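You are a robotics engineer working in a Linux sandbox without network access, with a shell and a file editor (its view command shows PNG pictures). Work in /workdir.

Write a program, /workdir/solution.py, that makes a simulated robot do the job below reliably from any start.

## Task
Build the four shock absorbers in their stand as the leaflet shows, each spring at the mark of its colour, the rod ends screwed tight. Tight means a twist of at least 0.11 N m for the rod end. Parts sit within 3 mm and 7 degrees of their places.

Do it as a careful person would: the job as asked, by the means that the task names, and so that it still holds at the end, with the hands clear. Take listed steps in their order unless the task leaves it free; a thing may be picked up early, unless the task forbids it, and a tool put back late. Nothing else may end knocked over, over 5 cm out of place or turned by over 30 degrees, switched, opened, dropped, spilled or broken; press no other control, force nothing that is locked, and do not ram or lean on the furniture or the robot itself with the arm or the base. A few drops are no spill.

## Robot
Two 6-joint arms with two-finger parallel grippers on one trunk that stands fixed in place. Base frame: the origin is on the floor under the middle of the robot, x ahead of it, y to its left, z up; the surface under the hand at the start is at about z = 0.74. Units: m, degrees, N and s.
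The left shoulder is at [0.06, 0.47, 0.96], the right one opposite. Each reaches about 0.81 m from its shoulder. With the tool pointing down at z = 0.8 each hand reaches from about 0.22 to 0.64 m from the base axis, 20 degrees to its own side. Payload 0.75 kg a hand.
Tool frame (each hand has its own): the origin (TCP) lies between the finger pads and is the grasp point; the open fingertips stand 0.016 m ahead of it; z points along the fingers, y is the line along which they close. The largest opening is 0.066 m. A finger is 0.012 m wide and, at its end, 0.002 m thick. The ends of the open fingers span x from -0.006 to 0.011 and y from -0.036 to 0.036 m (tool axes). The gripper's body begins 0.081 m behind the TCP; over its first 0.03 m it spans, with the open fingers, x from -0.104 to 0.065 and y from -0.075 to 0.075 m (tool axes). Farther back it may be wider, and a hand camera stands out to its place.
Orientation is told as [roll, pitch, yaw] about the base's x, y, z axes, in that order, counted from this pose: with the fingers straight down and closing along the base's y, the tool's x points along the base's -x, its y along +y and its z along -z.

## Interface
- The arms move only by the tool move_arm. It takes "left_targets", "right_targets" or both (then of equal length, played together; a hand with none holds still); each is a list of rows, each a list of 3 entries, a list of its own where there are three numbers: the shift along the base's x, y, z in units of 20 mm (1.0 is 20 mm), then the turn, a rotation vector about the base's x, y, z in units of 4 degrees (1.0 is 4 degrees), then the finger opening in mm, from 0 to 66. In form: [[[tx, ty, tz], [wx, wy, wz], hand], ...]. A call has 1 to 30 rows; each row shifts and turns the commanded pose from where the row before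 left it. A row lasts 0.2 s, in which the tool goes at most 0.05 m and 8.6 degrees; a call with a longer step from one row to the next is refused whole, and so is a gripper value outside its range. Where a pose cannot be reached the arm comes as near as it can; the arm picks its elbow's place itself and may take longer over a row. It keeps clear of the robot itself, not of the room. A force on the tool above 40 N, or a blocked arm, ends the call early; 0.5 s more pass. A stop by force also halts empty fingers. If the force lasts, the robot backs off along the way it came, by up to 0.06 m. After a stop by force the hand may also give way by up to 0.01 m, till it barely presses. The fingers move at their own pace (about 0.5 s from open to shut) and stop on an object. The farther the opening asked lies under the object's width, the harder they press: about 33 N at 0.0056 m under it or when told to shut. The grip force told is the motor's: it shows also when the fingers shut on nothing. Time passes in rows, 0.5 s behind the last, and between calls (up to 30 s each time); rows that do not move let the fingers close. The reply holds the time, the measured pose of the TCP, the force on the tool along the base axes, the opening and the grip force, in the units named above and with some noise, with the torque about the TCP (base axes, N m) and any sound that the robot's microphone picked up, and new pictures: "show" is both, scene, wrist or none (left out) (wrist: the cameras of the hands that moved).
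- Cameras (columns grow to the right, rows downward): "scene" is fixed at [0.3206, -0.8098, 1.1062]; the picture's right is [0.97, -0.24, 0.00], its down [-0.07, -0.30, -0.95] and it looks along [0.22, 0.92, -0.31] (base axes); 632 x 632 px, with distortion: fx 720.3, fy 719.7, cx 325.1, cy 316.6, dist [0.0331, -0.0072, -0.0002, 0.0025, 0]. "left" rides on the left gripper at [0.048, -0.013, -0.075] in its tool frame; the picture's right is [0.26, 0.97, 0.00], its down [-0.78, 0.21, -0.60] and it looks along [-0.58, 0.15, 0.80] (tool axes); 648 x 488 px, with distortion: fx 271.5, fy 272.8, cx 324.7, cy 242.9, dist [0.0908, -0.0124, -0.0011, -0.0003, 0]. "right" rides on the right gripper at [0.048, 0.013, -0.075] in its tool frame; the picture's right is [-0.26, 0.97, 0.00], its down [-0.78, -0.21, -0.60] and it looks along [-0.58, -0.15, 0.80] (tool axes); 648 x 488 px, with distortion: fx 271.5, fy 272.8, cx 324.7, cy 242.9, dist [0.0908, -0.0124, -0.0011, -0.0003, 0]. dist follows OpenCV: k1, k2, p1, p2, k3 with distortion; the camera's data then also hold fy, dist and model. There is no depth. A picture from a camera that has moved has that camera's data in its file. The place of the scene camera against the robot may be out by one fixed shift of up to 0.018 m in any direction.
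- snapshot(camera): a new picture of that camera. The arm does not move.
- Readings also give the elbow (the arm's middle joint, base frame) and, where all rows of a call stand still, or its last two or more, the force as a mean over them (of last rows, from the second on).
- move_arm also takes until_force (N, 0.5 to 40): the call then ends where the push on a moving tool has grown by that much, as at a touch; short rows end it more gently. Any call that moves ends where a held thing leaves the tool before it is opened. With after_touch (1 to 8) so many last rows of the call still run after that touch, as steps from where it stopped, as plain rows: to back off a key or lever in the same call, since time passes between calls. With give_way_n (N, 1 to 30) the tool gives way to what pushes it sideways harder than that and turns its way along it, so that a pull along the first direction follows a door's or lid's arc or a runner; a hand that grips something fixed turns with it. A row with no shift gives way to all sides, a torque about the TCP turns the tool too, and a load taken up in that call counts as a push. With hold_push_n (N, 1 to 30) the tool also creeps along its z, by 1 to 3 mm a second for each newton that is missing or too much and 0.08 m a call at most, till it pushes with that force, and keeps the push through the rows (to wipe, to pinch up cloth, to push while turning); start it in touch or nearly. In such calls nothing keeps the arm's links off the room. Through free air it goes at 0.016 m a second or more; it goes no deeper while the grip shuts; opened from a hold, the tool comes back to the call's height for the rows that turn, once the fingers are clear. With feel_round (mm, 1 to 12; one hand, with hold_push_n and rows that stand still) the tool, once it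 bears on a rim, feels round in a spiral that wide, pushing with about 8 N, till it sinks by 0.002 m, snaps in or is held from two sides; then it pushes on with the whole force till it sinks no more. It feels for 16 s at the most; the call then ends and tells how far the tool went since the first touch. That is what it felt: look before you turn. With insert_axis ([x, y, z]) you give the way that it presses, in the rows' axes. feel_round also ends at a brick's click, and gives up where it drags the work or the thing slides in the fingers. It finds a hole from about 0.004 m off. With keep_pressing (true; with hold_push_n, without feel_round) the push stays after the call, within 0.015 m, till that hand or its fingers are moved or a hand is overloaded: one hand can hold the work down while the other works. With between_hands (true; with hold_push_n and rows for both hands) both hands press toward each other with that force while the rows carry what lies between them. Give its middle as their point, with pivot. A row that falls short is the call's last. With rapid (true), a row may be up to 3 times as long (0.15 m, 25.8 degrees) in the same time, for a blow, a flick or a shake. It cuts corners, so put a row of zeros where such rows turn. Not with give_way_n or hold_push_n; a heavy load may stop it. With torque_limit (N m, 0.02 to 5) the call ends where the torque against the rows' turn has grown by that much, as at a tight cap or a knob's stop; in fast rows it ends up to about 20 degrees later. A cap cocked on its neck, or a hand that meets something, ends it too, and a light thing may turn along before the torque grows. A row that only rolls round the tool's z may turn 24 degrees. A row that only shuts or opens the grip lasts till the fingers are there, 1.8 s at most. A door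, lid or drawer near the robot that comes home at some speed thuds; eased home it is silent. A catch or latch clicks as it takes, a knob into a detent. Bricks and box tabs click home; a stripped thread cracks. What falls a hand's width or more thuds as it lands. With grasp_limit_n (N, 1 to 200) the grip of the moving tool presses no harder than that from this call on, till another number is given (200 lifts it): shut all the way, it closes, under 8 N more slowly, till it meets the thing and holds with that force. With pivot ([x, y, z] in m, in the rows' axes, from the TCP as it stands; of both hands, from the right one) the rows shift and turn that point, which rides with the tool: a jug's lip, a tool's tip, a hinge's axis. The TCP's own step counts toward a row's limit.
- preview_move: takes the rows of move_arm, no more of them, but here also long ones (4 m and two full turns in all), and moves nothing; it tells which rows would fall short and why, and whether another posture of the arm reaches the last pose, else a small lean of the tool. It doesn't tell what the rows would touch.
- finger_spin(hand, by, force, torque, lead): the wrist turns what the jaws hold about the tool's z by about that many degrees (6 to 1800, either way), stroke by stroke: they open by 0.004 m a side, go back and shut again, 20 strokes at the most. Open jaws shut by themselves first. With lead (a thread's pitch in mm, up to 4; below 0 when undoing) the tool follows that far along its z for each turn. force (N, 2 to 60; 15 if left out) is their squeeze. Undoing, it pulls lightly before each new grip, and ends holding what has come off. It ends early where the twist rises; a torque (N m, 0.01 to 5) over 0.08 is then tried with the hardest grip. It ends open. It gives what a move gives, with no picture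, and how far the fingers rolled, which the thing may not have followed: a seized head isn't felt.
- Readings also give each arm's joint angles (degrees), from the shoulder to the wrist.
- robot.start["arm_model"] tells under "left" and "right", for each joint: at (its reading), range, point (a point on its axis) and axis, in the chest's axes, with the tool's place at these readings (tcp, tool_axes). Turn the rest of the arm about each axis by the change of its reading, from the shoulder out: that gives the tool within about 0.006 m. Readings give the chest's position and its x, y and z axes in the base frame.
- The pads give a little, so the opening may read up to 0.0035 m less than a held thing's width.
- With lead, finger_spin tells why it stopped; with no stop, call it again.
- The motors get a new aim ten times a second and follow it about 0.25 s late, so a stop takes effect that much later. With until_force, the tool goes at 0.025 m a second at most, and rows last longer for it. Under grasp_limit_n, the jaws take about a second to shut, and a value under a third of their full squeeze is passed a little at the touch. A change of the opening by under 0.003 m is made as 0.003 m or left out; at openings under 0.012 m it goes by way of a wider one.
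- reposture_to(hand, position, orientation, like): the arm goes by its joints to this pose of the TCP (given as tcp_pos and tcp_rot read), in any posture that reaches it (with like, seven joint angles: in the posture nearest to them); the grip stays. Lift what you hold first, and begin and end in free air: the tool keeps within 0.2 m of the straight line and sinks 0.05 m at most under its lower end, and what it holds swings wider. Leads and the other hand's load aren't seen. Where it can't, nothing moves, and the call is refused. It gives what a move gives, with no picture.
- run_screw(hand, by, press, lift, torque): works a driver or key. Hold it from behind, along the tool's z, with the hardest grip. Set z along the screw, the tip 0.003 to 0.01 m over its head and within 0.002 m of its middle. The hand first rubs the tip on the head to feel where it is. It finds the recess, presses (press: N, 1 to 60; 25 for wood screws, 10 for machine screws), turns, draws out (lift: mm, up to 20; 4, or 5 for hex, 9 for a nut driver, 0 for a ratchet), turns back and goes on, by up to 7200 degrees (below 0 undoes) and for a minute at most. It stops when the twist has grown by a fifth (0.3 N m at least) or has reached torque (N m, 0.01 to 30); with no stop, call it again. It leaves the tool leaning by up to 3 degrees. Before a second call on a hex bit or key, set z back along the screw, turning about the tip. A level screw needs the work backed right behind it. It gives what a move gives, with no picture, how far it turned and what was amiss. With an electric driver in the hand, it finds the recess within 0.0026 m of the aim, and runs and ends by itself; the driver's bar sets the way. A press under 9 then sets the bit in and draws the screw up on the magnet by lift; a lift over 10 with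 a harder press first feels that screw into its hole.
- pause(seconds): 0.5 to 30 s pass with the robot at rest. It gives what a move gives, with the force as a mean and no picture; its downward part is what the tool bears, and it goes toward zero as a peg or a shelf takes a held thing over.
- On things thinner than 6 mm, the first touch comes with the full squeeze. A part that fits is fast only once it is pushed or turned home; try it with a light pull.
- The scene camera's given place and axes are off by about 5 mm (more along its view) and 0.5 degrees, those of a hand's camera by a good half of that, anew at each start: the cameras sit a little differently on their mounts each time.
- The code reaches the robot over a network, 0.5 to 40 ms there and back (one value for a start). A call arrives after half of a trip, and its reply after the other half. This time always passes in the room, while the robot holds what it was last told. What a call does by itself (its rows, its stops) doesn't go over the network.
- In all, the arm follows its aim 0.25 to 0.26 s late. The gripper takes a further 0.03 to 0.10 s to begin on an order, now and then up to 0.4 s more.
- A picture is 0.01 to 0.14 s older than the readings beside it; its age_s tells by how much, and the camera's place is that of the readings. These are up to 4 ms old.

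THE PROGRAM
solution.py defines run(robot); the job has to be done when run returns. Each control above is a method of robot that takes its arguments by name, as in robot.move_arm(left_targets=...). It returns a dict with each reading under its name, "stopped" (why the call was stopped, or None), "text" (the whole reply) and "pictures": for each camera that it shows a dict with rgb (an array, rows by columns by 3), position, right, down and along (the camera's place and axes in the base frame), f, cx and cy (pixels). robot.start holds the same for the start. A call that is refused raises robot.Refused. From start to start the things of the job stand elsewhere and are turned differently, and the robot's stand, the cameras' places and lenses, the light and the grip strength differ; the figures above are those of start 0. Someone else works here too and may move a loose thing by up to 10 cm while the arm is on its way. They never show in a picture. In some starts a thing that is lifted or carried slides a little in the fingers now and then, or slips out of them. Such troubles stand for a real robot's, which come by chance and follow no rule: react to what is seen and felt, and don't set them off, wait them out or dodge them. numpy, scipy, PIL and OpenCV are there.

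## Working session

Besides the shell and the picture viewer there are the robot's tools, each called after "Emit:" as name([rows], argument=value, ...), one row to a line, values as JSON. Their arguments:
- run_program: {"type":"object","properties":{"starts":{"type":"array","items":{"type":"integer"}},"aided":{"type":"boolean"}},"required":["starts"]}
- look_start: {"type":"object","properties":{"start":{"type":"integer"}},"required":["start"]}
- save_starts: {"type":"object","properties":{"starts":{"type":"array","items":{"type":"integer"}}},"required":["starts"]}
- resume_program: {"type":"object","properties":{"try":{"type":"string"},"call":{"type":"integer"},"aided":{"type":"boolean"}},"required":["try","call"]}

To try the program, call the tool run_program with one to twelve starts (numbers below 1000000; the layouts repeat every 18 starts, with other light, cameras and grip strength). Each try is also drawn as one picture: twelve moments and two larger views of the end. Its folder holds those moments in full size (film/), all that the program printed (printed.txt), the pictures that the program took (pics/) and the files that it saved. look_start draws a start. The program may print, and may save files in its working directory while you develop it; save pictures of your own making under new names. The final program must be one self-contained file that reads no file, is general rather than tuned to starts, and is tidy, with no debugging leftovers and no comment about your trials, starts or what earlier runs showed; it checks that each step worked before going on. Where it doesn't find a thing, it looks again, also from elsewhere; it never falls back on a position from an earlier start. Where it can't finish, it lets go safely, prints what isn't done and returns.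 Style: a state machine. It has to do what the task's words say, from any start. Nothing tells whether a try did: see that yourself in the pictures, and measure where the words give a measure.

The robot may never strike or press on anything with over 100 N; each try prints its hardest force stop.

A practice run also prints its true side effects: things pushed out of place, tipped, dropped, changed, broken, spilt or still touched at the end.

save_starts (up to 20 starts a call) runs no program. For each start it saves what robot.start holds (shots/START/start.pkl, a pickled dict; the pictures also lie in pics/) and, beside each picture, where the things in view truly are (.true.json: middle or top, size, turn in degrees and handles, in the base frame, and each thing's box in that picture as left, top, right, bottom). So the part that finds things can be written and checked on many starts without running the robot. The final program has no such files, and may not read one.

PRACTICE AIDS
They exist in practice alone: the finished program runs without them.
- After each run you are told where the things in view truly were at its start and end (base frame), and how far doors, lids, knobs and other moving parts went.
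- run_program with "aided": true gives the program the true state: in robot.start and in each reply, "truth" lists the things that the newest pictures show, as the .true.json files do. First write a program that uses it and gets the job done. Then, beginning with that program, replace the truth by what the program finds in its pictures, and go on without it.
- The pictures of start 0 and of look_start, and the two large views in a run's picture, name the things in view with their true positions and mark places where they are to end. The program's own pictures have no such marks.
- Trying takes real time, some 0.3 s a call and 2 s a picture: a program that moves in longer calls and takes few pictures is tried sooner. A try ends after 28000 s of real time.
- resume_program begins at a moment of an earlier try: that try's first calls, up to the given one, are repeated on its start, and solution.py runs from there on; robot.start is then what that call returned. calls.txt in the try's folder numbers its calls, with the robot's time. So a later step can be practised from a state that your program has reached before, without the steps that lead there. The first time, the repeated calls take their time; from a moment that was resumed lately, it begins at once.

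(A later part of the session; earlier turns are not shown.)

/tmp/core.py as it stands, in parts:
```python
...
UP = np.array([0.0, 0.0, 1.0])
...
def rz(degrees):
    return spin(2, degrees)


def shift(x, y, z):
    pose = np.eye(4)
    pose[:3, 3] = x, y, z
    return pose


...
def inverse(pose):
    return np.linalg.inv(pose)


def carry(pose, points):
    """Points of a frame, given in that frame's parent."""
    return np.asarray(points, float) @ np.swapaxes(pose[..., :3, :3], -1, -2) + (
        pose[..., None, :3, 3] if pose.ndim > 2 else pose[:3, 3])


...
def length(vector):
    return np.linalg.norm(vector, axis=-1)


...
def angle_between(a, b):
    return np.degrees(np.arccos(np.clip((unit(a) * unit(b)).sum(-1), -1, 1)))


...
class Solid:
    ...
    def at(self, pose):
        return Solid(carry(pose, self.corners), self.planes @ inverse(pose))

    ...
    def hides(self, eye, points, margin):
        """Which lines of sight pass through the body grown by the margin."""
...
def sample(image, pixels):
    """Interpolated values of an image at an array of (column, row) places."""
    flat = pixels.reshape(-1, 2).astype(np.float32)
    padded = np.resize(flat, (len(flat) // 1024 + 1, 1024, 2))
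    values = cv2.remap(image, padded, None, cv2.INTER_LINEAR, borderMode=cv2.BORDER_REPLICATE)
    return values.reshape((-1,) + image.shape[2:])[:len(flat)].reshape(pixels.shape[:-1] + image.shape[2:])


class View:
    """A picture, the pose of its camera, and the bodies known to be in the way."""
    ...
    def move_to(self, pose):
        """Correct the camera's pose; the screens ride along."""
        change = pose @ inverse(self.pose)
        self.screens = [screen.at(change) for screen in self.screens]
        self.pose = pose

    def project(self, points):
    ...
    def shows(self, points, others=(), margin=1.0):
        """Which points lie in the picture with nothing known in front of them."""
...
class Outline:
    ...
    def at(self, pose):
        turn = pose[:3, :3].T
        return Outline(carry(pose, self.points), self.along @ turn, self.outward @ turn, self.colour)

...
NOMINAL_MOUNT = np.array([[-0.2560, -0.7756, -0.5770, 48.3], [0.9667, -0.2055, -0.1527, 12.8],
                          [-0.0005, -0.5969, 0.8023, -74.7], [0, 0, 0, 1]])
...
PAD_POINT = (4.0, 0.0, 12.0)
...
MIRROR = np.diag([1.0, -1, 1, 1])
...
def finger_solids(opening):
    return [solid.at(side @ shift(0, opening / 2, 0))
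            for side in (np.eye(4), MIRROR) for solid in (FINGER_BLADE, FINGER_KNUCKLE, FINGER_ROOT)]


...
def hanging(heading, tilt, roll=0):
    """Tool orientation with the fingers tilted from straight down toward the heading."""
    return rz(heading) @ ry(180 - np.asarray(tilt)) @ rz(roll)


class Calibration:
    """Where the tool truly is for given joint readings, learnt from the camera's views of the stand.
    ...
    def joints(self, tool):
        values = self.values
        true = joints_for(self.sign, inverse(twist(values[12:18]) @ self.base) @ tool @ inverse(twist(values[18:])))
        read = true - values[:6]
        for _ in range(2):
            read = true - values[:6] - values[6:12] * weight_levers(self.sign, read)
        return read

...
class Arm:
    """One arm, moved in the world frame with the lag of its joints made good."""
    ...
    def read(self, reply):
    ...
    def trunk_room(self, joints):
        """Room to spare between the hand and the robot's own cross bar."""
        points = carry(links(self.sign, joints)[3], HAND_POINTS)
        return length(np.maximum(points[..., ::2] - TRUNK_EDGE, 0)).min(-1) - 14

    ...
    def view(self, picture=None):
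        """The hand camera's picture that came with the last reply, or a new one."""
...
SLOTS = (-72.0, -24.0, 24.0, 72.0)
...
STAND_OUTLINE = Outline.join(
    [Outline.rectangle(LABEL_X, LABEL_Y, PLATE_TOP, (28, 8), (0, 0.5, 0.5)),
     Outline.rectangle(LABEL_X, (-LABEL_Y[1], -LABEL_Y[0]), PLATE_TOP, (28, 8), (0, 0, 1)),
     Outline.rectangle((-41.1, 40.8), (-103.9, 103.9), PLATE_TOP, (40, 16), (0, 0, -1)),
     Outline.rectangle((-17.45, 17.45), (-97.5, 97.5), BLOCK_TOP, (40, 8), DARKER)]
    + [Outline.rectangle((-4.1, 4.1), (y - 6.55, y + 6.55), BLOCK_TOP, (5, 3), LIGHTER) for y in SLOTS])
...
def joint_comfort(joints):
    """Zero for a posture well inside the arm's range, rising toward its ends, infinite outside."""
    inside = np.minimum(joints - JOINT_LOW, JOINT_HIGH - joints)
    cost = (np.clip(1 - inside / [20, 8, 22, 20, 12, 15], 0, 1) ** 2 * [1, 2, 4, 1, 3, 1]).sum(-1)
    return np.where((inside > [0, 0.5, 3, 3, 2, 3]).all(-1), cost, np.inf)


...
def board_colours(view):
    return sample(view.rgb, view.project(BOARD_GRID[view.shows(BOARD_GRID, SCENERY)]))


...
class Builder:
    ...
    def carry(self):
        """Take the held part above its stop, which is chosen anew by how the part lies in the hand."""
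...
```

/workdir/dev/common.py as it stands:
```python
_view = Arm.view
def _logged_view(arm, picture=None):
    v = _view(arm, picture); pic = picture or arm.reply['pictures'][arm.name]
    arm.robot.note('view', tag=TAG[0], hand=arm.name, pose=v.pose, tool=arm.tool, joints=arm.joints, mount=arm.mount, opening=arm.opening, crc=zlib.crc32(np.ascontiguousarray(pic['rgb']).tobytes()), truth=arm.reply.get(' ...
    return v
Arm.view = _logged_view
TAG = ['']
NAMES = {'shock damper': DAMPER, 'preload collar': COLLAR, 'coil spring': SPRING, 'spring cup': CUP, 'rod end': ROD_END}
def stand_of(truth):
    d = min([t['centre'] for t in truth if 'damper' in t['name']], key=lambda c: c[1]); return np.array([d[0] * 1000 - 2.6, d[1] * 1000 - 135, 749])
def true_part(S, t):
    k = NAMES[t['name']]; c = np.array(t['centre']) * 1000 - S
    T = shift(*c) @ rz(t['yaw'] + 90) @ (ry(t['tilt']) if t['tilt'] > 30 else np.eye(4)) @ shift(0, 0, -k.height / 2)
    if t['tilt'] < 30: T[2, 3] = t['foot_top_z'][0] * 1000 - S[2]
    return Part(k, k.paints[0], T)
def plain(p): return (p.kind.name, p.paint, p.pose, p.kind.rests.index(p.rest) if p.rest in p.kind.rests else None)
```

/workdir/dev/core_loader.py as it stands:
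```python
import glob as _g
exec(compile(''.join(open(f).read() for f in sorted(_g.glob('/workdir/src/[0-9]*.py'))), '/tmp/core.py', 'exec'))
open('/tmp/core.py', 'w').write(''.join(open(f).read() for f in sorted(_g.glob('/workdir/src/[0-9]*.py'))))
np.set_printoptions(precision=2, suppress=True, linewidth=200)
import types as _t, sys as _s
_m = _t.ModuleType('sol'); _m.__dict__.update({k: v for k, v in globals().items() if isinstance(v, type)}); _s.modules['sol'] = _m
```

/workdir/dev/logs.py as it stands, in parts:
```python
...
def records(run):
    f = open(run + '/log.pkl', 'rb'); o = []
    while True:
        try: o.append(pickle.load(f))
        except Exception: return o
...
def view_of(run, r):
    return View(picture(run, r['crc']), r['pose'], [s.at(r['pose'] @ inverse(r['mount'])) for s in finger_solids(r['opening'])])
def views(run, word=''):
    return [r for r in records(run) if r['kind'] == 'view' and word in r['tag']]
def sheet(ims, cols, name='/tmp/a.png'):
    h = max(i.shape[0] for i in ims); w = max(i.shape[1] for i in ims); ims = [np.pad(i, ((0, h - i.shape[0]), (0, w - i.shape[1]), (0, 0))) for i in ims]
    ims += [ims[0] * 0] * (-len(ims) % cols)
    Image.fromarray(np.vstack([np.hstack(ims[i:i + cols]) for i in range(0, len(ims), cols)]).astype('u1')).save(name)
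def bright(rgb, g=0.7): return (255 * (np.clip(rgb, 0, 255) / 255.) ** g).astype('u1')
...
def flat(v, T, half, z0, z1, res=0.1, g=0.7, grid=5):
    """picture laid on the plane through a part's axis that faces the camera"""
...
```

View /tmp/a.png

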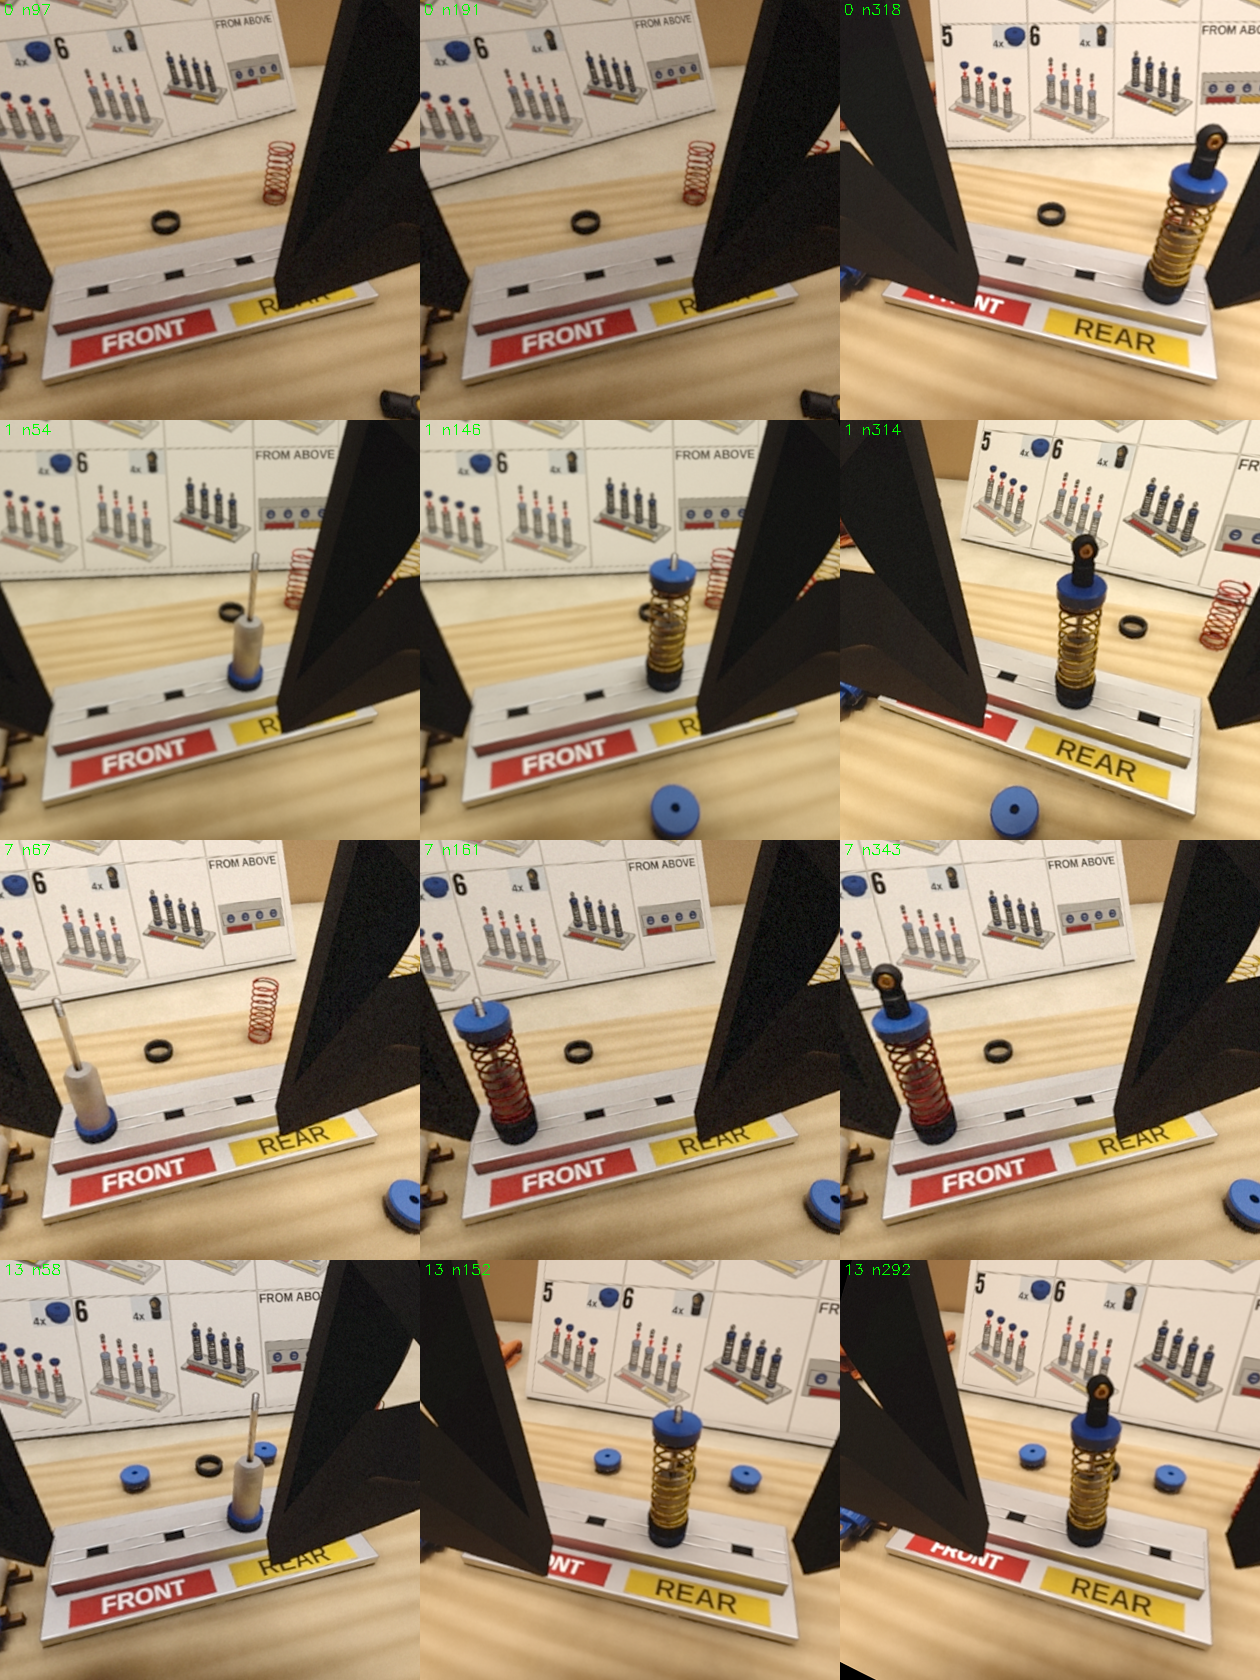

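```bash
cd /workdir && cat src/70_sight.py; cat > /tmp/v1.py <<'E'
exec(open('/workdir/dev/logs.py').read())
ims=[]
for s in (7,13):
    run='/workdir/runs/037_start%d'%s
    R=views(run,'INSPECT')
    v=view_of(run,R[-1]); ims.append(bright(v.rgb))
sheet(ims,2)
E
python /tmp/v1.py
```

```text
# ---------------------------------------------------------------- finding parts

BOARD_GRID = box_corners(np.arange(-170, 131, 15), np.arange(-285, 286, 15), [0])
TABLE_GRID = np.stack(np.meshgrid(np.arange(*TABLE_X, 2.0), np.arange(*TABLE_Y, 2.0), [5.0]), -1)[:, :, 0]
SCENERY = [STAND_PLATE, STAND_BLOCK, TOY, LEAFLET]
HALO = 4
SURE = 0.8


def ramp(values, low, high):
    return np.clip((values - low) / (high - low), 0, 1)


def standing_out(layer, size):
    """By how much the patches narrower than so many pixels exceed their surroundings."""
    return np.minimum(cv2.morphologyEx(layer, cv2.MORPH_TOPHAT, np.ones((int(size) | 1,) * 2, np.uint8)), layer + 0.13)


def board_colours(view):
    return sample(view.rgb, view.project(BOARD_GRID[view.shows(BOARD_GRID, SCENERY)]))


class Painting:
    """How strongly each pixel of a view shows each paint, and which pixels look at the open bench."""

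    def __init__(self, view, wood, scenery):
        self.view = view
        height, width = view.rgb.shape[:2]
        pixels = np.stack(np.meshgrid(np.arange(1.5, width, 4), np.arange(1.5, height, 4)), -1)
        ground = view.on_level(pixels, TABLE_TOP)
        clear = (ground[:, 0] > TABLE_X[0]) & (ground[:, 0] < TABLE_X[1] + 40) & (abs(ground[:, 1]) < TABLE_Y[1])
        for solid in view.screens + list(scenery):
            clear[clear] = ~solid.hides(view.eye, ground[clear], 1.5)
        self.clear = np.float32(cv2.resize(np.float32(clear.reshape(pixels.shape[:2])), (width, height)) > 0.8)
        levels = cv2.GaussianBlur(view.rgb, (0, 0), 0.7) / np.float32(wood) + np.float32([0.1, 0.12, 0.18])
        red, green, blue = np.moveaxis(np.log(levels), -1, 0) * self.clear
        scale = view.focal[0] / max(view.eye[2], 70)
        self.paints = {"blue": ramp(blue - red, 0.6, 0.95),
                       "red": ramp(standing_out(red - green, 40 * scale), 0.25, 0.65),
                       "yellow": ramp(standing_out(green - blue, 40 * scale), 0.2, 0.55),
                       "dark": ramp(standing_out(-red, 22 * scale), 0.4, 0.95) * ramp(blue - red, -0.15, 0.1)}
        self.paints["dark"] *= 1 - cv2.dilate(ramp(blue - red, 0.8, 1.1), np.ones((3, 3), np.uint8))

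    def seeds(self):
        """Places on the bench where a paint gathers, with a rank that favours near and upright sight."""
        near = length(TABLE_GRID[:, 0, 1:2] - self.view.eye[1]) < 330
        grid = TABLE_GRID[near]
        pixels = self.view.project(grid)
        inside = np.float32(((pixels > 0) & (pixels < self.clear.shape[::-1])).all(-1))
        for paint, layer in self.paints.items():
            blur = 5 if paint in SPRING.paints else 3
            flat = cv2.GaussianBlur(sample(layer, pixels) * inside, (0, 0), blur)
            for place in grid[(flat == cv2.dilate(flat, np.ones((4 * blur + 1,) * 2))) & (flat > 0.5 / blur)]:
                slope = angle_between(self.view.eye - place, UP)
                if slope < 60:
                    yield length(self.view.eye - place) * (1 + slope / 60), paint, place

    def match(self, part, poses, slide):
        """Slide a part's silhouettes over the picture; gives each one's likeness, share in sight and middle."""
        shape, eye = part.kind.shape, self.view.eye
        middle = carry(poses[0], shape.middle)
        distance, ahead = length(middle - eye), unit(middle - eye)
        right = unit(np.cross(ahead, self.view.pose[:3, 1]))
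        axes = np.array([right, np.cross(ahead, right), ahead])
        half = int(shape.reach * 1.1) + HALO + 2
        ticks = np.arange(-half - slide, half + slide + 1.0)
        pixels = self.view.project(middle + axes[0] * ticks[:, None] + axes[1] * ticks[:, None, None])
        clear, paint = (cv2.remap(layer, np.float32(pixels), None, cv2.INTER_LINEAR)
                        for layer in (self.clear, self.paints[part.paint]))
        paint = shape.soften(paint)
        brush = cv2.getStructuringElement(cv2.MORPH_ELLIPSE, (2 * HALO + 1,) * 2)
        results = []
        for pose in poses:
            turn, origin = axes @ pose[:3, :3], axes @ (pose[:3, 3] - eye)

            def cells(points):
                local = points @ turn.T + origin
                return local[:, :2] / local[:, 2:] * distance + half

            drawn = np.zeros((2 * half + 1,) * 2, np.float32)
            shape.draw(drawn, cells, -origin @ turn)
            drawn = shape.soften(drawn)
            common, own, other = (cv2.matchTemplate(image, pattern, cv2.TM_CCORR) for image, pattern in (
                (paint * clear, drawn), (clear, drawn ** 2), (paint ** 2 * clear, cv2.dilate(np.float32(drawn > 0.2), brush))))
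            whole = (drawn ** 2).sum() + 1e-3
            gain = np.clip(common / (own + 1e-3), shape.faintest, 1)
            likeness = 2 * gain * common / (gain ** 2 * (own + 0.15 * (whole - own)) + other)
            row, column = np.unravel_index(np.argmax(likeness), likeness.shape)
            results.append((likeness[row, column], own[row, column] / whole,
                            middle + axes[0] * (column - slide) + axes[1] * (row - slide)))
        return [np.array(column) for column in zip(*results)]

    def guess(self, part, headings, place, slide):
        """The heading and the pose at which a resting part fits best near a line of sight, and its likeness."""
        likeness, share, middles = self.match(part, [resting_pose(part, heading, self.view.eye, place)
                                                     for heading in headings], slide)
        best = np.argmax(likeness * (share > 0.5))
        return likeness[best] * (share[best] > 0.5), part.at(resting_pose(part, headings[best], self.view.eye, middles[best]))


def resting_pose(part, heading, eye, through):
    """Pose of a part at rest whose middle lies on the line of sight through a point."""
    def placed(pose):
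        middle = carry(pose, part.kind.shape.middle)
        place = eye + (through - eye) * (middle[2] - eye[2]) / min(through[2] - eye[2], -1)
        return shift(*(place - middle)) @ pose, place

    pose, place = placed(rz(heading) @ part.rest.pose)
    if ground_at(place) < 0:
        return placed(raised(pose, TABLE_TOP))[0]
    return placed(raised(ry(90), RACK_HEIGHT))[0] if part.at(pose).racked else pose


def agreement(part, paintings):
    """The heading that the nearest views agree on, its likeness there, and those views, the clearest first."""
    middle, headings = part.middle, part.rest.headings
    around = middle + ring_points(0.5 * part.kind.shape.reach, 0, 8)
    ranks = [length(middle - other.view.eye) / (other.view.shows(around).mean() + 1e-6) ** 2 for other in paintings]
    nearest = [paintings[index] for index in np.argsort(ranks)[:3] if ranks[index] < 600]
    if not nearest:
        return 0.0, 0, []
    poses = [resting_pose(part, heading, middle + 100 * UP, middle) for heading in headings]
    likeness, share, _ = (np.array(column) for column in zip(*(other.match(part, poses, 5) for other in nearest)))
    weight = share ** 3 * likeness ** 2 + 1e-6
    mean = (weight * likeness).sum(0) / (weight.sum(0) + 0.02)
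    best = np.argmax(mean)
    return mean[best], headings[best], [nearest[index] for index in np.argsort(-weight[:, best]) if share[index, best] > 0.6]


def fit_part(view, part, doubt, roll, starts, radii, others=()):
    """The best of the edge fits that begin at the given changes of a part's pose.

    The doubt is that of a nudge; roll is the doubt about the part's own axis.
    """
    centre, colour = shift(*part.kind.shape.middle), EDGE_COLOURS[part.paint]
    along = np.outer(part.pose[:3, 2], part.pose[:3, 2])
    spread = np.diag(np.square(doubt, dtype=float))
    roll = 0.02 if part.kind in (COLLAR, CUP) else roll
    spread[3:, 3:] = (np.eye(3) - along) @ spread[3:, 3:] @ (np.eye(3) - along) + along * roll ** 2

    def visible(pose):
        pose = pose @ inverse(centre)
        outline = part.kind.shape.outline(carry(inverse(pose), view.eye), colour).at(pose)
        behind = view.eye + (outline.points - view.eye) * 1.6
        return outline[view.shows(behind) & view.shows(outline.points, others)]

    fits = [fit_outline(view, visible, Fit(part.pose @ centre @ start, spread), radii, swell=0.5) for start in starts]
    fit = max(fits, key=Fit.merit)
    fit.pose = fit.pose @ inverse(centre)
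    return fit


def fit_resting(view, part):
    """Sharpen the pose of a part that lies on the bench."""
    kind = part.kind
    radii = np.maximum(np.array([3, 2, 1.5, 1, 0.8]) * 270 / length(part.middle - view.eye), 2)
    if part.racked:
        square = part.at(ry(90))
        square = square.at(shift(*(part.middle - square.middle)) @ square.pose)
        return fit_part(view, square, [3, 3, 0.7, 0.2, 0.2, 0.3], 0.2, [np.eye(4)], radii)
    near_edge = ground_at(part.middle, 16) != ground_at(part.middle, -5)
    lean = 10 if near_edge else 1.0 if part.rest.standing else 2
    roll = 30 if kind in (SPRING, DAMPER) else 12 if part.rest.standing else lean
    starts = [np.eye(4)]
    if kind is SPRING:
        starts = rz(np.arange(0, 360, 60))
    elif kind is DAMPER:
        upright = inverse(part.pose)[:3, 2]
        starts = [twist(np.r_[0, 0, 0, turn * upright]) @ rz(spun) for turn in (0, -6, 6) for spun in range(0, 180, 45)]
    return fit_part(view, part, [4, 4, 3 if near_edge else 0.5, lean, lean, 10], roll, starts, radii)


def track(painting, part):
    """Look for a resting part where it was last seen; None if it is not there."""
    view, middle = painting.view, part.middle
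    likeness, share, middles = painting.match(part, [part.pose], 8)
    way = middles[0] - view.eye
    step = view.eye + way * (middle[2] - view.eye[2]) / min(way[2], -1) - middle
    fit = max((fit_resting(view, part.at(shift(*move) @ part.pose)) for move in (step, np.zeros(3))), key=Fit.merit)
    by_paint = likeness[0] > 0.7 and share[0] > 0.3 and fit.share > 0.42
    by_edges = fit.share > 0.75 and fit.found > 30
    found = part.at(fit.pose) if by_paint or by_edges else None
    if fit.share < 0.62 and part.kind is not DAMPER:
        sureness, other = identify(painting, part.paint, middle, [painting], [part.kind])
        if sureness > SURE and (found is None or fit_resting(view, other).merit() > 1.5 * fit.merit()):
            return other
    return found


FIRM_DOUBT, SLID_DOUBT = (1.2, 0.25, 1.2, 0.7, 1.2, 0.7), (2.5, 0.3, 2.5, 1, 8, 1)
SLIPS = [twist((x, 0, z, 0, turn, 0)) for turn in (0, 15, -15, 32, -32)
         for x, z in ((0, 0), (5, 0), (-5, 0), (0, 6), (0, -6))]


def clamped(pose, contact):
    """A part's pose in the tool frame once the jaws have centred it and set its axis along their pads."""
    axis = pose[:3, 2]
    turn = np.degrees(np.cross(axis, unit(axis * [1, 0, 1])))
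    held = nudged(pose @ shift(0, 0, contact), np.r_[0, 0, 0, turn])
    held[1, 3] = 0
    return held @ shift(0, 0, -contact)


def fit_held(view, mount, part):
    """Measure a part's pose in the tool frame, and whether it has slid or swung between the pads."""
    own = copy.copy(view)
    own.move_to(mount)
    starts = rz(np.arange(0, 360, 60)) if part.kind is SPRING else [np.eye(4)]

    def attempt(pose, doubt, starts):
        roll = 30 if part.kind is SPRING else 0.5 if part.kind is DAMPER else 3
        return fit_part(own, part.at(pose), doubt, roll, starts, (9, 6, 4, 2.5, 2))

    firm, slid = (attempt(part.pose, doubt, starts) for doubt in (FIRM_DOUBT, SLID_DOUBT))
    if max(firm.share, slid.share) < 0.6:
        pivot = shift(*PAD_POINT)
        far = max((attempt(pivot @ slip @ inverse(pivot) @ part.pose, SLID_DOUBT, starts[::3]) for slip in SLIPS),
                  key=Fit.merit)
        if far.merit() > 1.3 * slid.merit():
            slid = attempt(far.pose, SLID_DOUBT, starts)
    return (slid, True) if slid.merit() > 1.25 * firm.merit() + 4 and slid.share > 0.5 else (firm, False)


def overlap(balls, others):
    """How deep two sets of balls reach into each other."""
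    return (balls[:, None, 3] + others[:, 3] - length(balls[:, None, :3] - others[:, :3])).max(initial=-np.inf)


def covers(part, eye, place):
    way = unit(place - eye)
    return (length(np.cross(part.balls[:, :3] - eye, way)) < part.balls[:, 3] + 5).any()


def identify(painting, paint, place, paintings, kinds=KINDS):
    """The part that best explains a patch of paint in all the views, and how sure that is."""
    guesses = [painting.guess(Part(kind, paint, None, rest), rest.headings, place, 22 if kind is SPRING else 12)
               for kind in kinds if paint in kind.paints for rest in kind.rests]
    least = max(0.6, max(likeness for likeness, _ in guesses) - 0.15)
    rated = [(*agreement(part, paintings), part) for likeness, part in guesses if likeness > least]
    least = max([0.7] + [entry[0] - 0.08 for entry in rated])
    best = (0.0, None)
    for likeness, heading, clearest, part in rated:
        if likeness < least or not clearest:
            continue
        parts = [other.guess(part, [heading], part.middle, 5)[1] for other in clearest[:2]]
        if part.kind is SPRING:
            sureness, part = likeness, parts[0]
        else:
            fits = [fit_resting(other.view, part) for other, part in zip(clearest, parts)]
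            sureness = (likeness + min(sum(fit.found for fit in fits) / (0.85 * sum(fit.sought for fit in fits) + 5), 1.1)) / 2
            part = part.at(max(fits, key=Fit.merit).pose)
        sureness -= 0.02 * part.kind.rests.index(part.rest)
        if sureness > best[0]:
            best = (sureness, part)
            part.sureness = sureness
    return best


def find_parts(paintings, known=()):
    """All parts beyond the known ones that the views show, the surest first."""
    found = []
    seeds = sorted(((*seed, painting) for painting in paintings for seed in painting.seeds()), key=lambda seed: seed[0])
    for _, paint, place, painting in seeds:
        parts = list(known) + [part for _, part in found]
        if any(covers(part, painting.view.eye, place) for part in parts
               if paint == part.paint or (paint == "dark" and part.kind in (DAMPER, CUP))):
            continue
        if paint == "dark" and RACK.hides(painting.view.eye, place[None], 4)[0]:
            continue
        sureness, part = identify(painting, paint, place, paintings)
        if sureness > SURE - 0.1:
            rivals = [entry for entry in found if overlap(part.balls, entry[1].balls) > 7]
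            if all(sureness > entry[0] for entry in rivals) and all(overlap(part.balls, other.balls) < 7 for other in known):
                found = [entry for entry in found if entry not in rivals] + [(sureness, part)]
    return [part for _, part in sorted(found, key=lambda entry: -entry[0])]
```

View /tmp/a.png

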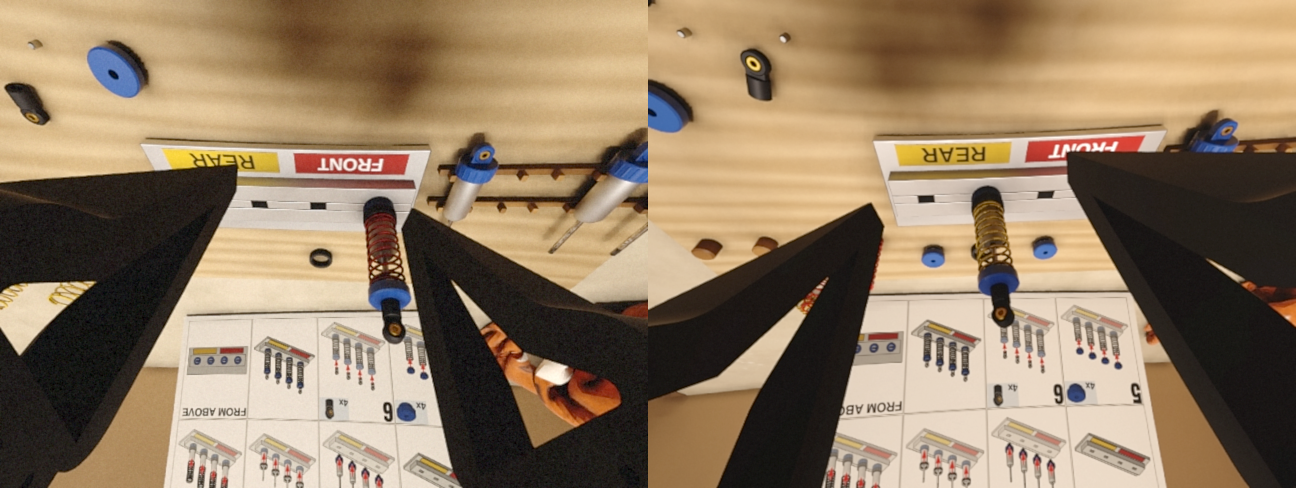

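```bash
cd /workdir && export OMP_NUM_THREADS=1 OPENBLAS_NUM_THREADS=1 && cat > /tmp/s1.py <<'E'
exec(open('/workdir/dev/logs.py').read())
pic=dict(rgb=np.zeros((488,648,3)),f=271.5,cx=324,cy=243,dist=[.09,-.012,0,0,0])
P=np.array([(x,s+y,z) for s in SLOTS for x,y,z in [(-8,-9,23),(-8,9,23),(-8,-9,60),(-8,9,60),(0,-12,106),(0,12,106),(0,-6,135),(0,6,135)]])
res=[]
models={(sg,x,y):Calibration(sg,shift(-x,-y,-749)) for sg in(1,-1) for x in (437,487) for y in (11,61)}
class A: pass
fs=finger_solids(66)
for x in (-200,-175,-150,-125):
 for y in (-80,-60,-40,-20,0,20,40):
  for z in (170,190,210,230):
   eye=np.array([x,y,z],float)
   if angle_between(eye-[0,0,25],UP)<39: continue
   for h in range(-20,61,10):
    for t in range(-20,56,8):
     for r in (-30,-15,0,15,30):
      T=hanging(h,t,r); T[:3,3]=eye-T[:3,:3]@NOMINAL_MOUNT[:3,3]
      L=carry(inverse(T),P); c=carry(inverse(NOMINAL_MOUNT),L); 
      if (abs(c[:,0]/c[:,2])>1.0).any() or (abs(c[:,1]/c[:,2])>0.76).any() or (c[:,2]<0).any(): continue
      m=-1
      for mm in (2,4,6,8):
        if any(s.hides(NOMINAL_MOUNT[:3,3],L,mm).any() for s in fs): break
        m=mm
      if m<4: continue
      cost=0;room=99
      for (sg,X,Y),M in models.items():
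        TT=T if sg>0 else MIRROR@T@MIRROR
        q=M.joints(TT); cost=max(cost,joint_comfort(q)) if np.isfinite(q).all() else np.inf
        if not np.isfinite(cost): break
        a=A();a.sign=sg; room=min(room,Arm.trunk_room(a,q))
      if cost>1 or room<10: continue
      v=View(pic,T@NOMINAL_MOUNT,[s.at(T) for s in fs]); n=v.shows(STAND_OUTLINE.points).mean()
      res.append((round(length(eye-[0,0,70])),m,x,y,z,h,t,r,round(float(cost),2),round(room),round(n,2),round(carry(T,PAD_POINT)[2])))
res.sort(key=lambda a:a[0]-4*a[1]-60*a[10])
print(len(res))
for r in res[:25]: print(r)
E
time python /tmp/s1.py
```

```text
72
(227, 4, -175, -80, 190, 30, 4, 0, 0.0, 97, np.float64(0.94), 107)
(227, 4, -175, -80, 190, 0, 4, -30, 0.0, 97, np.float64(0.92), 107)
(232, 4, -175, -60, 210, 10, -4, -15, 0.91, 97, np.float64(0.98), 120)
(238, 4, -175, -80, 210, 0, -4, -30, 0.01, 94, np.float64(1.0), 120)
(232, 4, -200, -60, 170, 50, 12, 30, 0.0, 74, np.float64(0.88), 92)
(237, 4, -200, -40, 190, -10, 4, -30, 0.13, 81, np.float64(0.95), 107)
(240, 4, -175, -40, 230, 10, 28, -30, 0.08, 99, np.float64(0.99), 174)
(238, 4, -175, -80, 210, 30, 4, 0, 0.0, 99, np.float64(0.95), 127)
(238, 4, -175, -80, 210, 60, 4, 30, 0.0, 99, np.float64(0.95), 126)
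(237, 4, -200, -80, 170, 0, 12, -30, 0.0, 66, np.float64(0.93), 95)
(237, 4, -200, -80, 170, 40, 12, 15, 0.0, 73, np.float64(0.92), 93)
(250, 6, -175, -80, 230, 0, -4, -30, 0.13, 99, np.float64(1.0), 140)
(241, 4, -200, -60, 190, 10, 4, -15, 0.0, 78, np.float64(0.98), 107)
(250, 6, -175, -80, 230, 30, -4, 0, 0.27, 99, np.float64(0.99), 140)
(238, 4, -175, -80, 210, 20, 36, -30, 0.0, 99, np.float64(0.9), 166)
(241, 4, -200, -60, 190, 50, 4, 30, 0.0, 81, np.float64(0.94), 106)
(247, 4, -200, -80, 190, 30, 4, 0, 0.0, 74, np.float64(1.0), 107)
(241, 4, -200, -60, 190, 10, 12, -15, 0.0, 86, np.float64(0.9), 115)
(247, 4, -200, -80, 190, 0, 4, -30, 0.0, 74, np.float64(0.99), 107)
(241, 4, -200, -60, 190, 50, 12, 30, 0.0, 88, np.float64(0.89), 112)
(247, 4, -200, -40, 210, -10, -4, -30, 0.7, 76, np.float64(0.99), 120)
(225, 6, -175, 20, 210, 20, 44, 0, 0.1, 99, np.float64(0.49), 178)
(247, 4, -200, -40, 210, -10, 4, -30, 0.34, 89, np.float64(0.96), 127)
(257, 6, -200, -80, 210, 0, 4, -30, 0.0, 83, np.float64(0.99), 127)
(237, 4, -175, 0, 230, 30, 36, 0, 0.04, 99, np.float64(0.79), 186)
real	0m4.192s
user	0m4.119s
sys	0m0.072s
```

```bash
cd /workdir && export OMP_NUM_THREADS=1 OPENBLAS_NUM_THREADS=1 && cat > /tmp/s2.py <<'E'
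exec(open('/workdir/dev/logs.py').read())
import collections
def surface(view, slot, radius, half, low, high):
    facing = np.degrees(np.arctan2(view.eye[1] - slot, view.eye[0]))
    across, z = np.meshgrid(np.linspace(-half, half, 9), np.arange(low, high, 0.5))
    return carry(shift(0, slot, 0) @ rz(facing), np.stack([np.sqrt(radius ** 2 - across ** 2), across, z], -1))
F=collections.defaultdict(list); strips=collections.defaultdict(list)
for run in sorted(glob.glob('/workdir/runs/037_start*')):
    R=records(run); counts=None
    for r in R:
        if r['kind']=='inspect': counts=r['counts']
        if r['kind']=='view' and r['tag']=='INSPECT':
            v=view_of(run,r); s=[x for x in R if x['kind']=='sighted' and x['n']==r['n']]
            if not s: continue
            v.move_to(s[-1]['pose']); wood=np.median(board_colours(v),0)
            for slot,c in zip(SLOTS,counts):
                def lv(*a):
                    P=surface(v,slot,*a)
                    if not v.shows(P.reshape(-1,3)).all(): return None
                    return np.log(sample(v.rgb,v.project(P))/wood+[.1,.12,.18])
                L=lv(12,9,23,30)
                if L is not None: F['damper red',min(c,2)].append(np.median(L[...,0]))
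                L=lv(12,5,38,41)
                if L is not None and c>0: F['collar red',min(c,3)].append(np.median(L[...,0]))
                L=lv(11,5,52,72)
                if L is not None and c>0:
                    prof=L.mean(1); hp=prof-cv2.blur(prof,(1,14))
                    F['spring tex',min(c,4)].append(hp[:,2].std()); F['spring tex g',min(c,4)].append(hp[:,1].std())
                L=lv(11,7,44,60)
                if L is not None and c>0:
                    k='none' if c<3 else 'red' if slot>0 else 'yel'
                    F['spring r-g',k].append((L[...,0]-L[...,1]).mean()); F['spring g-b',k].append((L[...,1]-L[...,2]).mean());  F['spring r-b',k].append((L[...,0]-L[...,2]).mean())
                L=lv(12,8,101.5,106)
                if L is not None: F['cup b-r',min(max(c,2),4)].append(np.median(L[...,2]-L[...,0]))
                L=lv(5,2.5,113,119)
                if L is not None: F['end red',max(c,3)].append(np.median(L[...,0]))
                L=lv(5,2.5,118,122)
                if L is not None: F['end red hi',max(c,3)].append(np.median(L[...,0]))
                if c and v.shows(np.array([[0,slot,30.],[0,slot,130]])).all(): strips[c].append(flat(v,shift(0,slot,0),17,10,145,.33,grid=10))
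for k in sorted(F,key=str): a=np.array(F[k]); print(k,len(a),np.percentile(a,[0,10,50,90,100]).round(2))
sheet(strips[1][:4]+strips[2][:4]+strips[3][:4]+strips[4][:4]+strips[5][:8],12)
E
time python /tmp/s2.py
```

```text
('collar red', 1) 9 [-0.69 -0.68 -0.65 -0.62 -0.59]
('collar red', 2) 10 [-1.84 -1.82 -1.72 -1.67 -1.43]
('collar red', 3) 40 [-1.84 -1.81 -1.74 -1.64 -1.55]
('cup b-r', 2) 163 [0.13 0.29 0.35 0.39 0.45]
('cup b-r', 3) 11 [-0.14 -0.    0.2   0.28  0.29]
('cup b-r', 4) 29 [0.67 0.73 0.9  1.04 1.16]
('damper red', 0) 148 [-0.07  0.02  0.1   0.13  0.19]
('damper red', 1) 9 [-1.85 -1.83 -1.74 -1.7  -1.68]
('damper red', 2) 50 [-1.83 -1.8  -1.76 -1.67 -1.63]
('end red hi', 3) 178 [-0.12 -0.04  0.18  0.26  0.35]
('end red hi', 4) 10 [-0.07 -0.07  0.19  0.24  0.24]
('end red hi', 5) 19 [-1.94 -1.9  -1.83 -1.76 -1.66]
('end red', 3) 178 [-0.33  0.02  0.15  0.26  0.33]
('end red', 4) 10 [-0.2  -0.16 -0.05  0.03  0.08]
('end red', 5) 19 [-1.95 -1.91 -1.86 -1.77 -1.74]
('spring g-b', 'none') 19 [-0.19 -0.17 -0.09 -0.02 -0.  ]
('spring g-b', 'red') 19 [-0.28 -0.26 -0.2  -0.19 -0.18]
('spring g-b', 'yel') 21 [0.22 0.23 0.27 0.37 0.4 ]
('spring r-b', 'none') 19 [-0.18 -0.13 -0.03  0.03  0.03]
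('spring r-b', 'red') 19 [0.15 0.17 0.23 0.31 0.33]
('spring r-b', 'yel') 21 [0.36 0.36 0.43 0.51 0.53]
('spring r-g', 'none') 19 [0.   0.01 0.03 0.07 0.09]
('spring r-g', 'red') 19 [0.37 0.39 0.43 0.51 0.53]
('spring r-g', 'yel') 21 [0.11 0.12 0.14 0.15 0.17]
('spring tex g', 1) 9 [0.01 0.01 0.01 0.02 0.02]
('spring tex g', 2) 10 [0.01 0.01 0.02 0.02 0.02]
('spring tex g', 3) 11 [0.06 0.09 0.12 0.15 0.15]
('spring tex g', 4) 29 [0.06 0.07 0.11 0.14 0.21]
('spring tex', 1) 9 [0.01 0.01 0.02 0.02 0.02]
('spring tex', 2) 10 [0.01 0.02 0.02 0.02 0.02]
('spring tex', 3) 11 [0.09 0.09 0.11 0.14 0.14]
('spring tex', 4) 29 [0.04 0.07 0.1  0.13 0.22]
real	0m12.441s
user	0m11.815s
sys	0m0.321s
```

View /tmp/a.png

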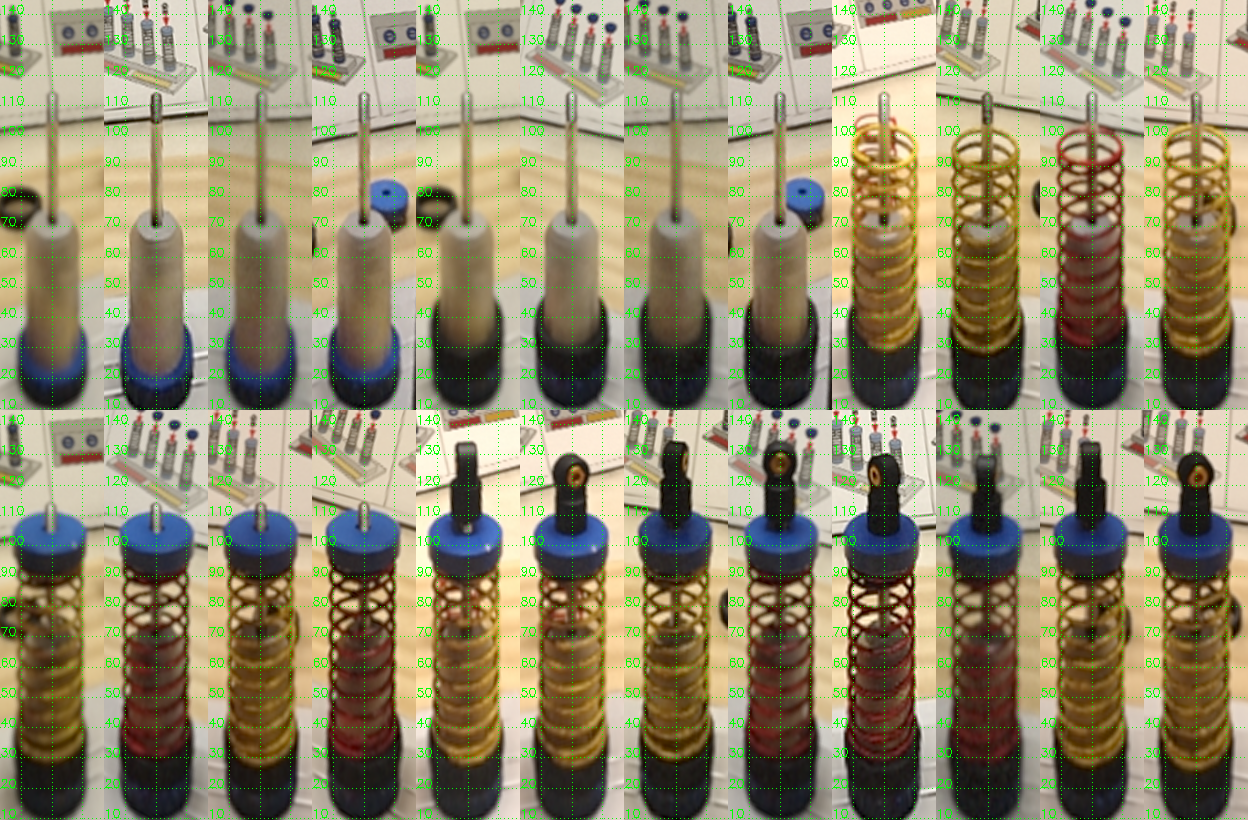

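```bash
cd /workdir && export OMP_NUM_THREADS=1 OPENBLAS_NUM_THREADS=1 && for r in runs/036_start* runs/037_start*; do echo -n "${r#runs/} "; awk '/^APPROACH.*damper slot/{on=1; printf "%s s%s %s %s ", $4,$7,$(NF-2),$NF} /^APPROACH.*collar/{on=0} on&&/held/{h=$0} on&&/press/{if(h){sub(/.*held/,"",h); sub(/share [^ ]* /,"",h); printf "%s |", h; h=""}; s=$0; sub(/.*foot/,"",s); printf "%s", s} END{print ""}' $r/trace.txt | sed 's/  */ /g' | cut -c1-330; done; grep -h SLID runs/03[67]_start*/trace.txt | cut -c1-150; grep -B3 -A8 'SETBACK' runs/037_start7/trace.txt | cut -c1-200
```

```text
036_start0 left s-72 27a 64u w16.6 d[-0.2 0.1 -1.2] pitch 0.4 tilt 0.6 true [-1.5 -0.2 0.9] t1 y-90.0 | [1.8 0. 9.4]
036_start1 left s-24 18a 72u w16.6 d[ 0. 0.2 -0.2] pitch 0.2 tilt 2.4 true [-2. -0.6 1.8] t2 y-89.0 | [1.7 0.9 8.8]
036_start13 left s-24 33a 57u w16.7 d[-0.2 0.2 1.2] pitch 0.3 tilt 0.4 true [-1.6 0.1 1.2] t1 y-90.0 | [1.5 0.7 9.2]
036_start14 left s24 26a 64u w16.7 d[-0.1 0.1 0.1] pitch 0.6 tilt 0.8 true [-1. -0.5 1.2] t1 y-90.0 | [ 0.7 -0.1 9.3]
036_start16 left s-72 26a 64u w16.7 d[0.4 0.1 0.7] pitch -1.4 tilt 1.4 true [-1.9 0.1 1.6] t1 y-89.0 | [ 3.3 -0. 8.6]
036_start2 left s24 33a 57u w16.7 d[-0.5 -0.1 0.7] pitch -0.2 tilt 1.6 true [-0.5 -0.2 0.8] t1 y-89.0 | [ 1.8 -0.9 17.7] w16.6 d[-0.4 -0. 0.6] pitch -0.1 tilt 0.9 true [-0.4 0.2 1.2] t1 y-90.0 | [ 2.4 -1. 17.8] w16.7 d[-0.5 -0.1 0.9] pitch 1.2 tilt 1.3 true [-1.3 0.3 0.7] t1 y-91.0 | [0.5 0.2 8.9]
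036_start3 left s72 40a 50u w16.5 d[-0.8 0.4 1.4] pitch 0.3 tilt 0.5 true [-0.5 -0.2 1.1] t0 y-90.0 | [0.9 0. 9.3]
036_start4 left s-72 30a 64u w16.6 d[-0.3 0.1 0.7] pitch 0.0 tilt 0.6 true [-0.3 0.7 1. ] t0 y-89.0 | [ 0.7 -0. 9.2]
036_start5 left s-24 26a 64u w16.5 d[0.1 0.2 1.2] pitch -0.1 tilt 0.3 true [-0.7 0.3 1.7] t0 y-89.0 | [ 1.2 -1.3 18.6] w16.5 d[0. 0.2 1.2] pitch 0.0 tilt 0.3 true [-1. -0.7 1.3] t1 y-88.0 | [1.7 0.4 8.7]
036_start6 left s24 18a 72u w16.5 d[-0.4 0.1 0.6] pitch -0.7 tilt 0.6 true [ 0.3 -0.1 0.8] t1 y-91.0 | [0. 0. 8.7]
036_start7 left s72 33a 57u w16.5 d[-0.3 0.2 1.3] pitch 0.3 tilt 0.5 true [-0.9 -0.4 1. ] t1 y-91.0 | [ 1.9 -0.5 17.3] w16.5 d[-0.4 0.1 1.3] pitch 1.0 tilt 1.0 true [-1.6 0.5 0.5] t1 y-91.0 | [ 3.1 -0.8 17.6] w16.5 d[ 0.6 -0.3 -0.4] pitch -0.4 tilt 2.3 true [1.6 0.8 0.3] t1 y-91.0 | [1.6 0.1 9.4]
036_start9 left s-24 26a 64u w16.7 d[-0. -0. 0.4] pitch 0.4 tilt 0.3 true [-0.8 -0.5 1. ] t1 y-89.0 | [0.3 0.6 9.3]
037_start0 left s-72 27a 64u w16.6 d[ 0.2 0.2 -0.3] pitch 0.2 tilt 0.5 true [-1.9 0.5 1.1] t0 y-88.0 | [ 1.8 -0.9 17.9] w16.6 d[ 0.5 0.1 -0.7] pitch 0.6 tilt 0.6 true [-0.8 0.5 0.9] t1 y-88.0 | [ 2.9 -1.1 17.7] w16.6 d[ 1. -0.2 -1.8] pitch -0.4 tilt 1.7 true [0.9 0.5 1.3] t2 y-89.0 | [-0.9 -1.3 21. ] w16.6 d[ 1. -0.2 -1.8] pitch -0.2 tilt 
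037_start1 left s-24 18a 72u w16.6 d[ 0.8 -0.1 -1.9] pitch -2.8 tilt 0.2 true [0.7 0. 1.4] t3 y-89.0 | [ 2.5 -0.1 9. ]
037_start10 left s24 33a 57u w16.6 d[-1.2 0.2 1.9] pitch 0.6 tilt 0.2 true [-0.3 -0.4 0.6] t1 y-89.0 | [ 0.1 -0.3 9.4]
037_start11 left s72 33a 57u w16.8 d[-0.4 0.3 1.2] pitch 0.4 tilt 0.8 true [-1.5 0. 0.6] t0 y-89.0 | [ 1.7 -0.3 9.4]
037_start13 left s-24 33a 57u w16.7 d[-0.1 0.1 1.1] pitch 0.0 tilt 1.1 true [-1. 0.2 1. ] t1 y-89.0 | [1.5 0.3 9.3]
037_start14 left s24 26a 64u w16.7 d[-0.1 0.2 0.8] pitch -0.7 tilt 1.0 true [-1.7 -0.5 1.8] t1 y-92.0 | [2.2 0.3 9.4]
037_start16 left s-72 26a 64u w16.7 d[0.5 0. 0.2] pitch 0.4 tilt 0.5 true [-1. 0.2 0.7] t0 y-89.0 | [1.2 0.2 9.4]
037_start2 left s24 33a 57u w16.6 d[-0.4 0.1 0.2] pitch -0.4 tilt 1.4 true [-0.2 0.1 1. ] t1 y-91.0 | [ 1. -0.1 9.1]
037_start3 left s72 40a 50u w16.5 d[-0.3 0.2 1.6] pitch 0.1 tilt 0.4 true [-1.1 -0.2 0.9] t0 y-90.0 | [ 1.3 -0.4 8.9]
037_start4 left s-72 30a 64u w16.6 d[-0.1 0.1 0.4] pitch -1.1 tilt 0.8 true [-0.5 0.7 0.9] t0 y-89.0 | [0.9 0.2 9.3]
037_start5 left s-24 26a 64u w16.5 d[0.2 0.2 0.7] pitch 1.1 tilt 2.9 true [-0.9 -0.1 1. ] t2 y-90.0 | [ 0.7 -0.7 17.5] w16.5 d[-0. 0.2 1.1] pitch 0.9 tilt 0.7 true [-1. 0.3 1.8] t2 y-90.0 | [ 1.9 -0.9 17.5] w16.5 d[0.3 0.2 2. ] pitch -0.4 tilt 1.8 true [-1.8 -0.7 2. ] t1 y-90.0 | [-1. -0.9 20. ] w16.5 d[0.2 0.1 0.9] pitch -0.1 tilt 0.1 tru
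037_start7 left s72 40a 50u w16.8 d[0. 0.1 0.2] pitch -0.0 tilt 0.2 true [-1. 0. 1.5] t0 y-92.0 | [ 2.9 -0.8 17.6] w16.8 d[-0.2 0. 0.3] pitch 1.2 tilt 1.0 true [-1.2 0.2 0.5] t1 y-92.0 | [ 2.1 -0.4 9.2]
  held w11.0 share 0.98/49 d[-1.7 -0.4  1.2] pitch -3.2 tilt 3.7 SLID 
  held w11.1 share 0.87/54 d[-1.4 -0.3  1.7] pitch -3.6 tilt 98.0 SLID 
  held w11.2 share 0.86/56 d[-0.5 -0.4  0.8] pitch -3.6 tilt 100.8 SLID 
  held w6.0 share 0.71/14 d[1.1 0.3 3. ] pitch 16.7 tilt 17.1 SLID 
  held w6.0 share 1.00/6 d[-1.3  0.1  6.3] pitch 11.7 tilt 12.2 SLID 
  held w12.2 share 0.71/66 d[-2.7 -0.4  0.9] pitch -0.1 tilt 0.4 SLID 
  held w22.3 share 0.88/73 d[-2.1  0.1  3.6] pitch -10.6 tilt 10.5 SLID true [ 1.   0.7 -0.8] t5 y120.0
  held w16.8 share 0.79/208 d[-1.4 -0.   2.3] pitch 0.2 tilt 90.7 SLID true [-0.   0.3  2.2] t91 y-90.0
  held w11.0 share 0.82/51 d[-1.4  0.   1.4] pitch -4.2 tilt 3.2 SLID 
APPROACH n161 t342 right rod end slot 72 cost 3.0 at [ -59. -221.    5.] t97 pick 26u put 71a
  sight False
  track None 
  SETBACK the rod end was not where it had been seen
SURVEY n163 t351
  found in 5 views: ro[ -56 -273]0.98 ro[ -62 -164]0.98 sp[  25 -177]0.94 cu[  21 -244]0.94 cu[ -67 -314]0.90 ro[-145 -195]0.89
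CHOOSE n169 t372

APPROACH n169 t372 right rod end slot 72 cost 2.6 at [-145. -195.    5.] t97 pick 26u put 71a
  sight False
  track [-0.5 -0.6 -0.2] a3 rest1 
PICK n171 t386
```

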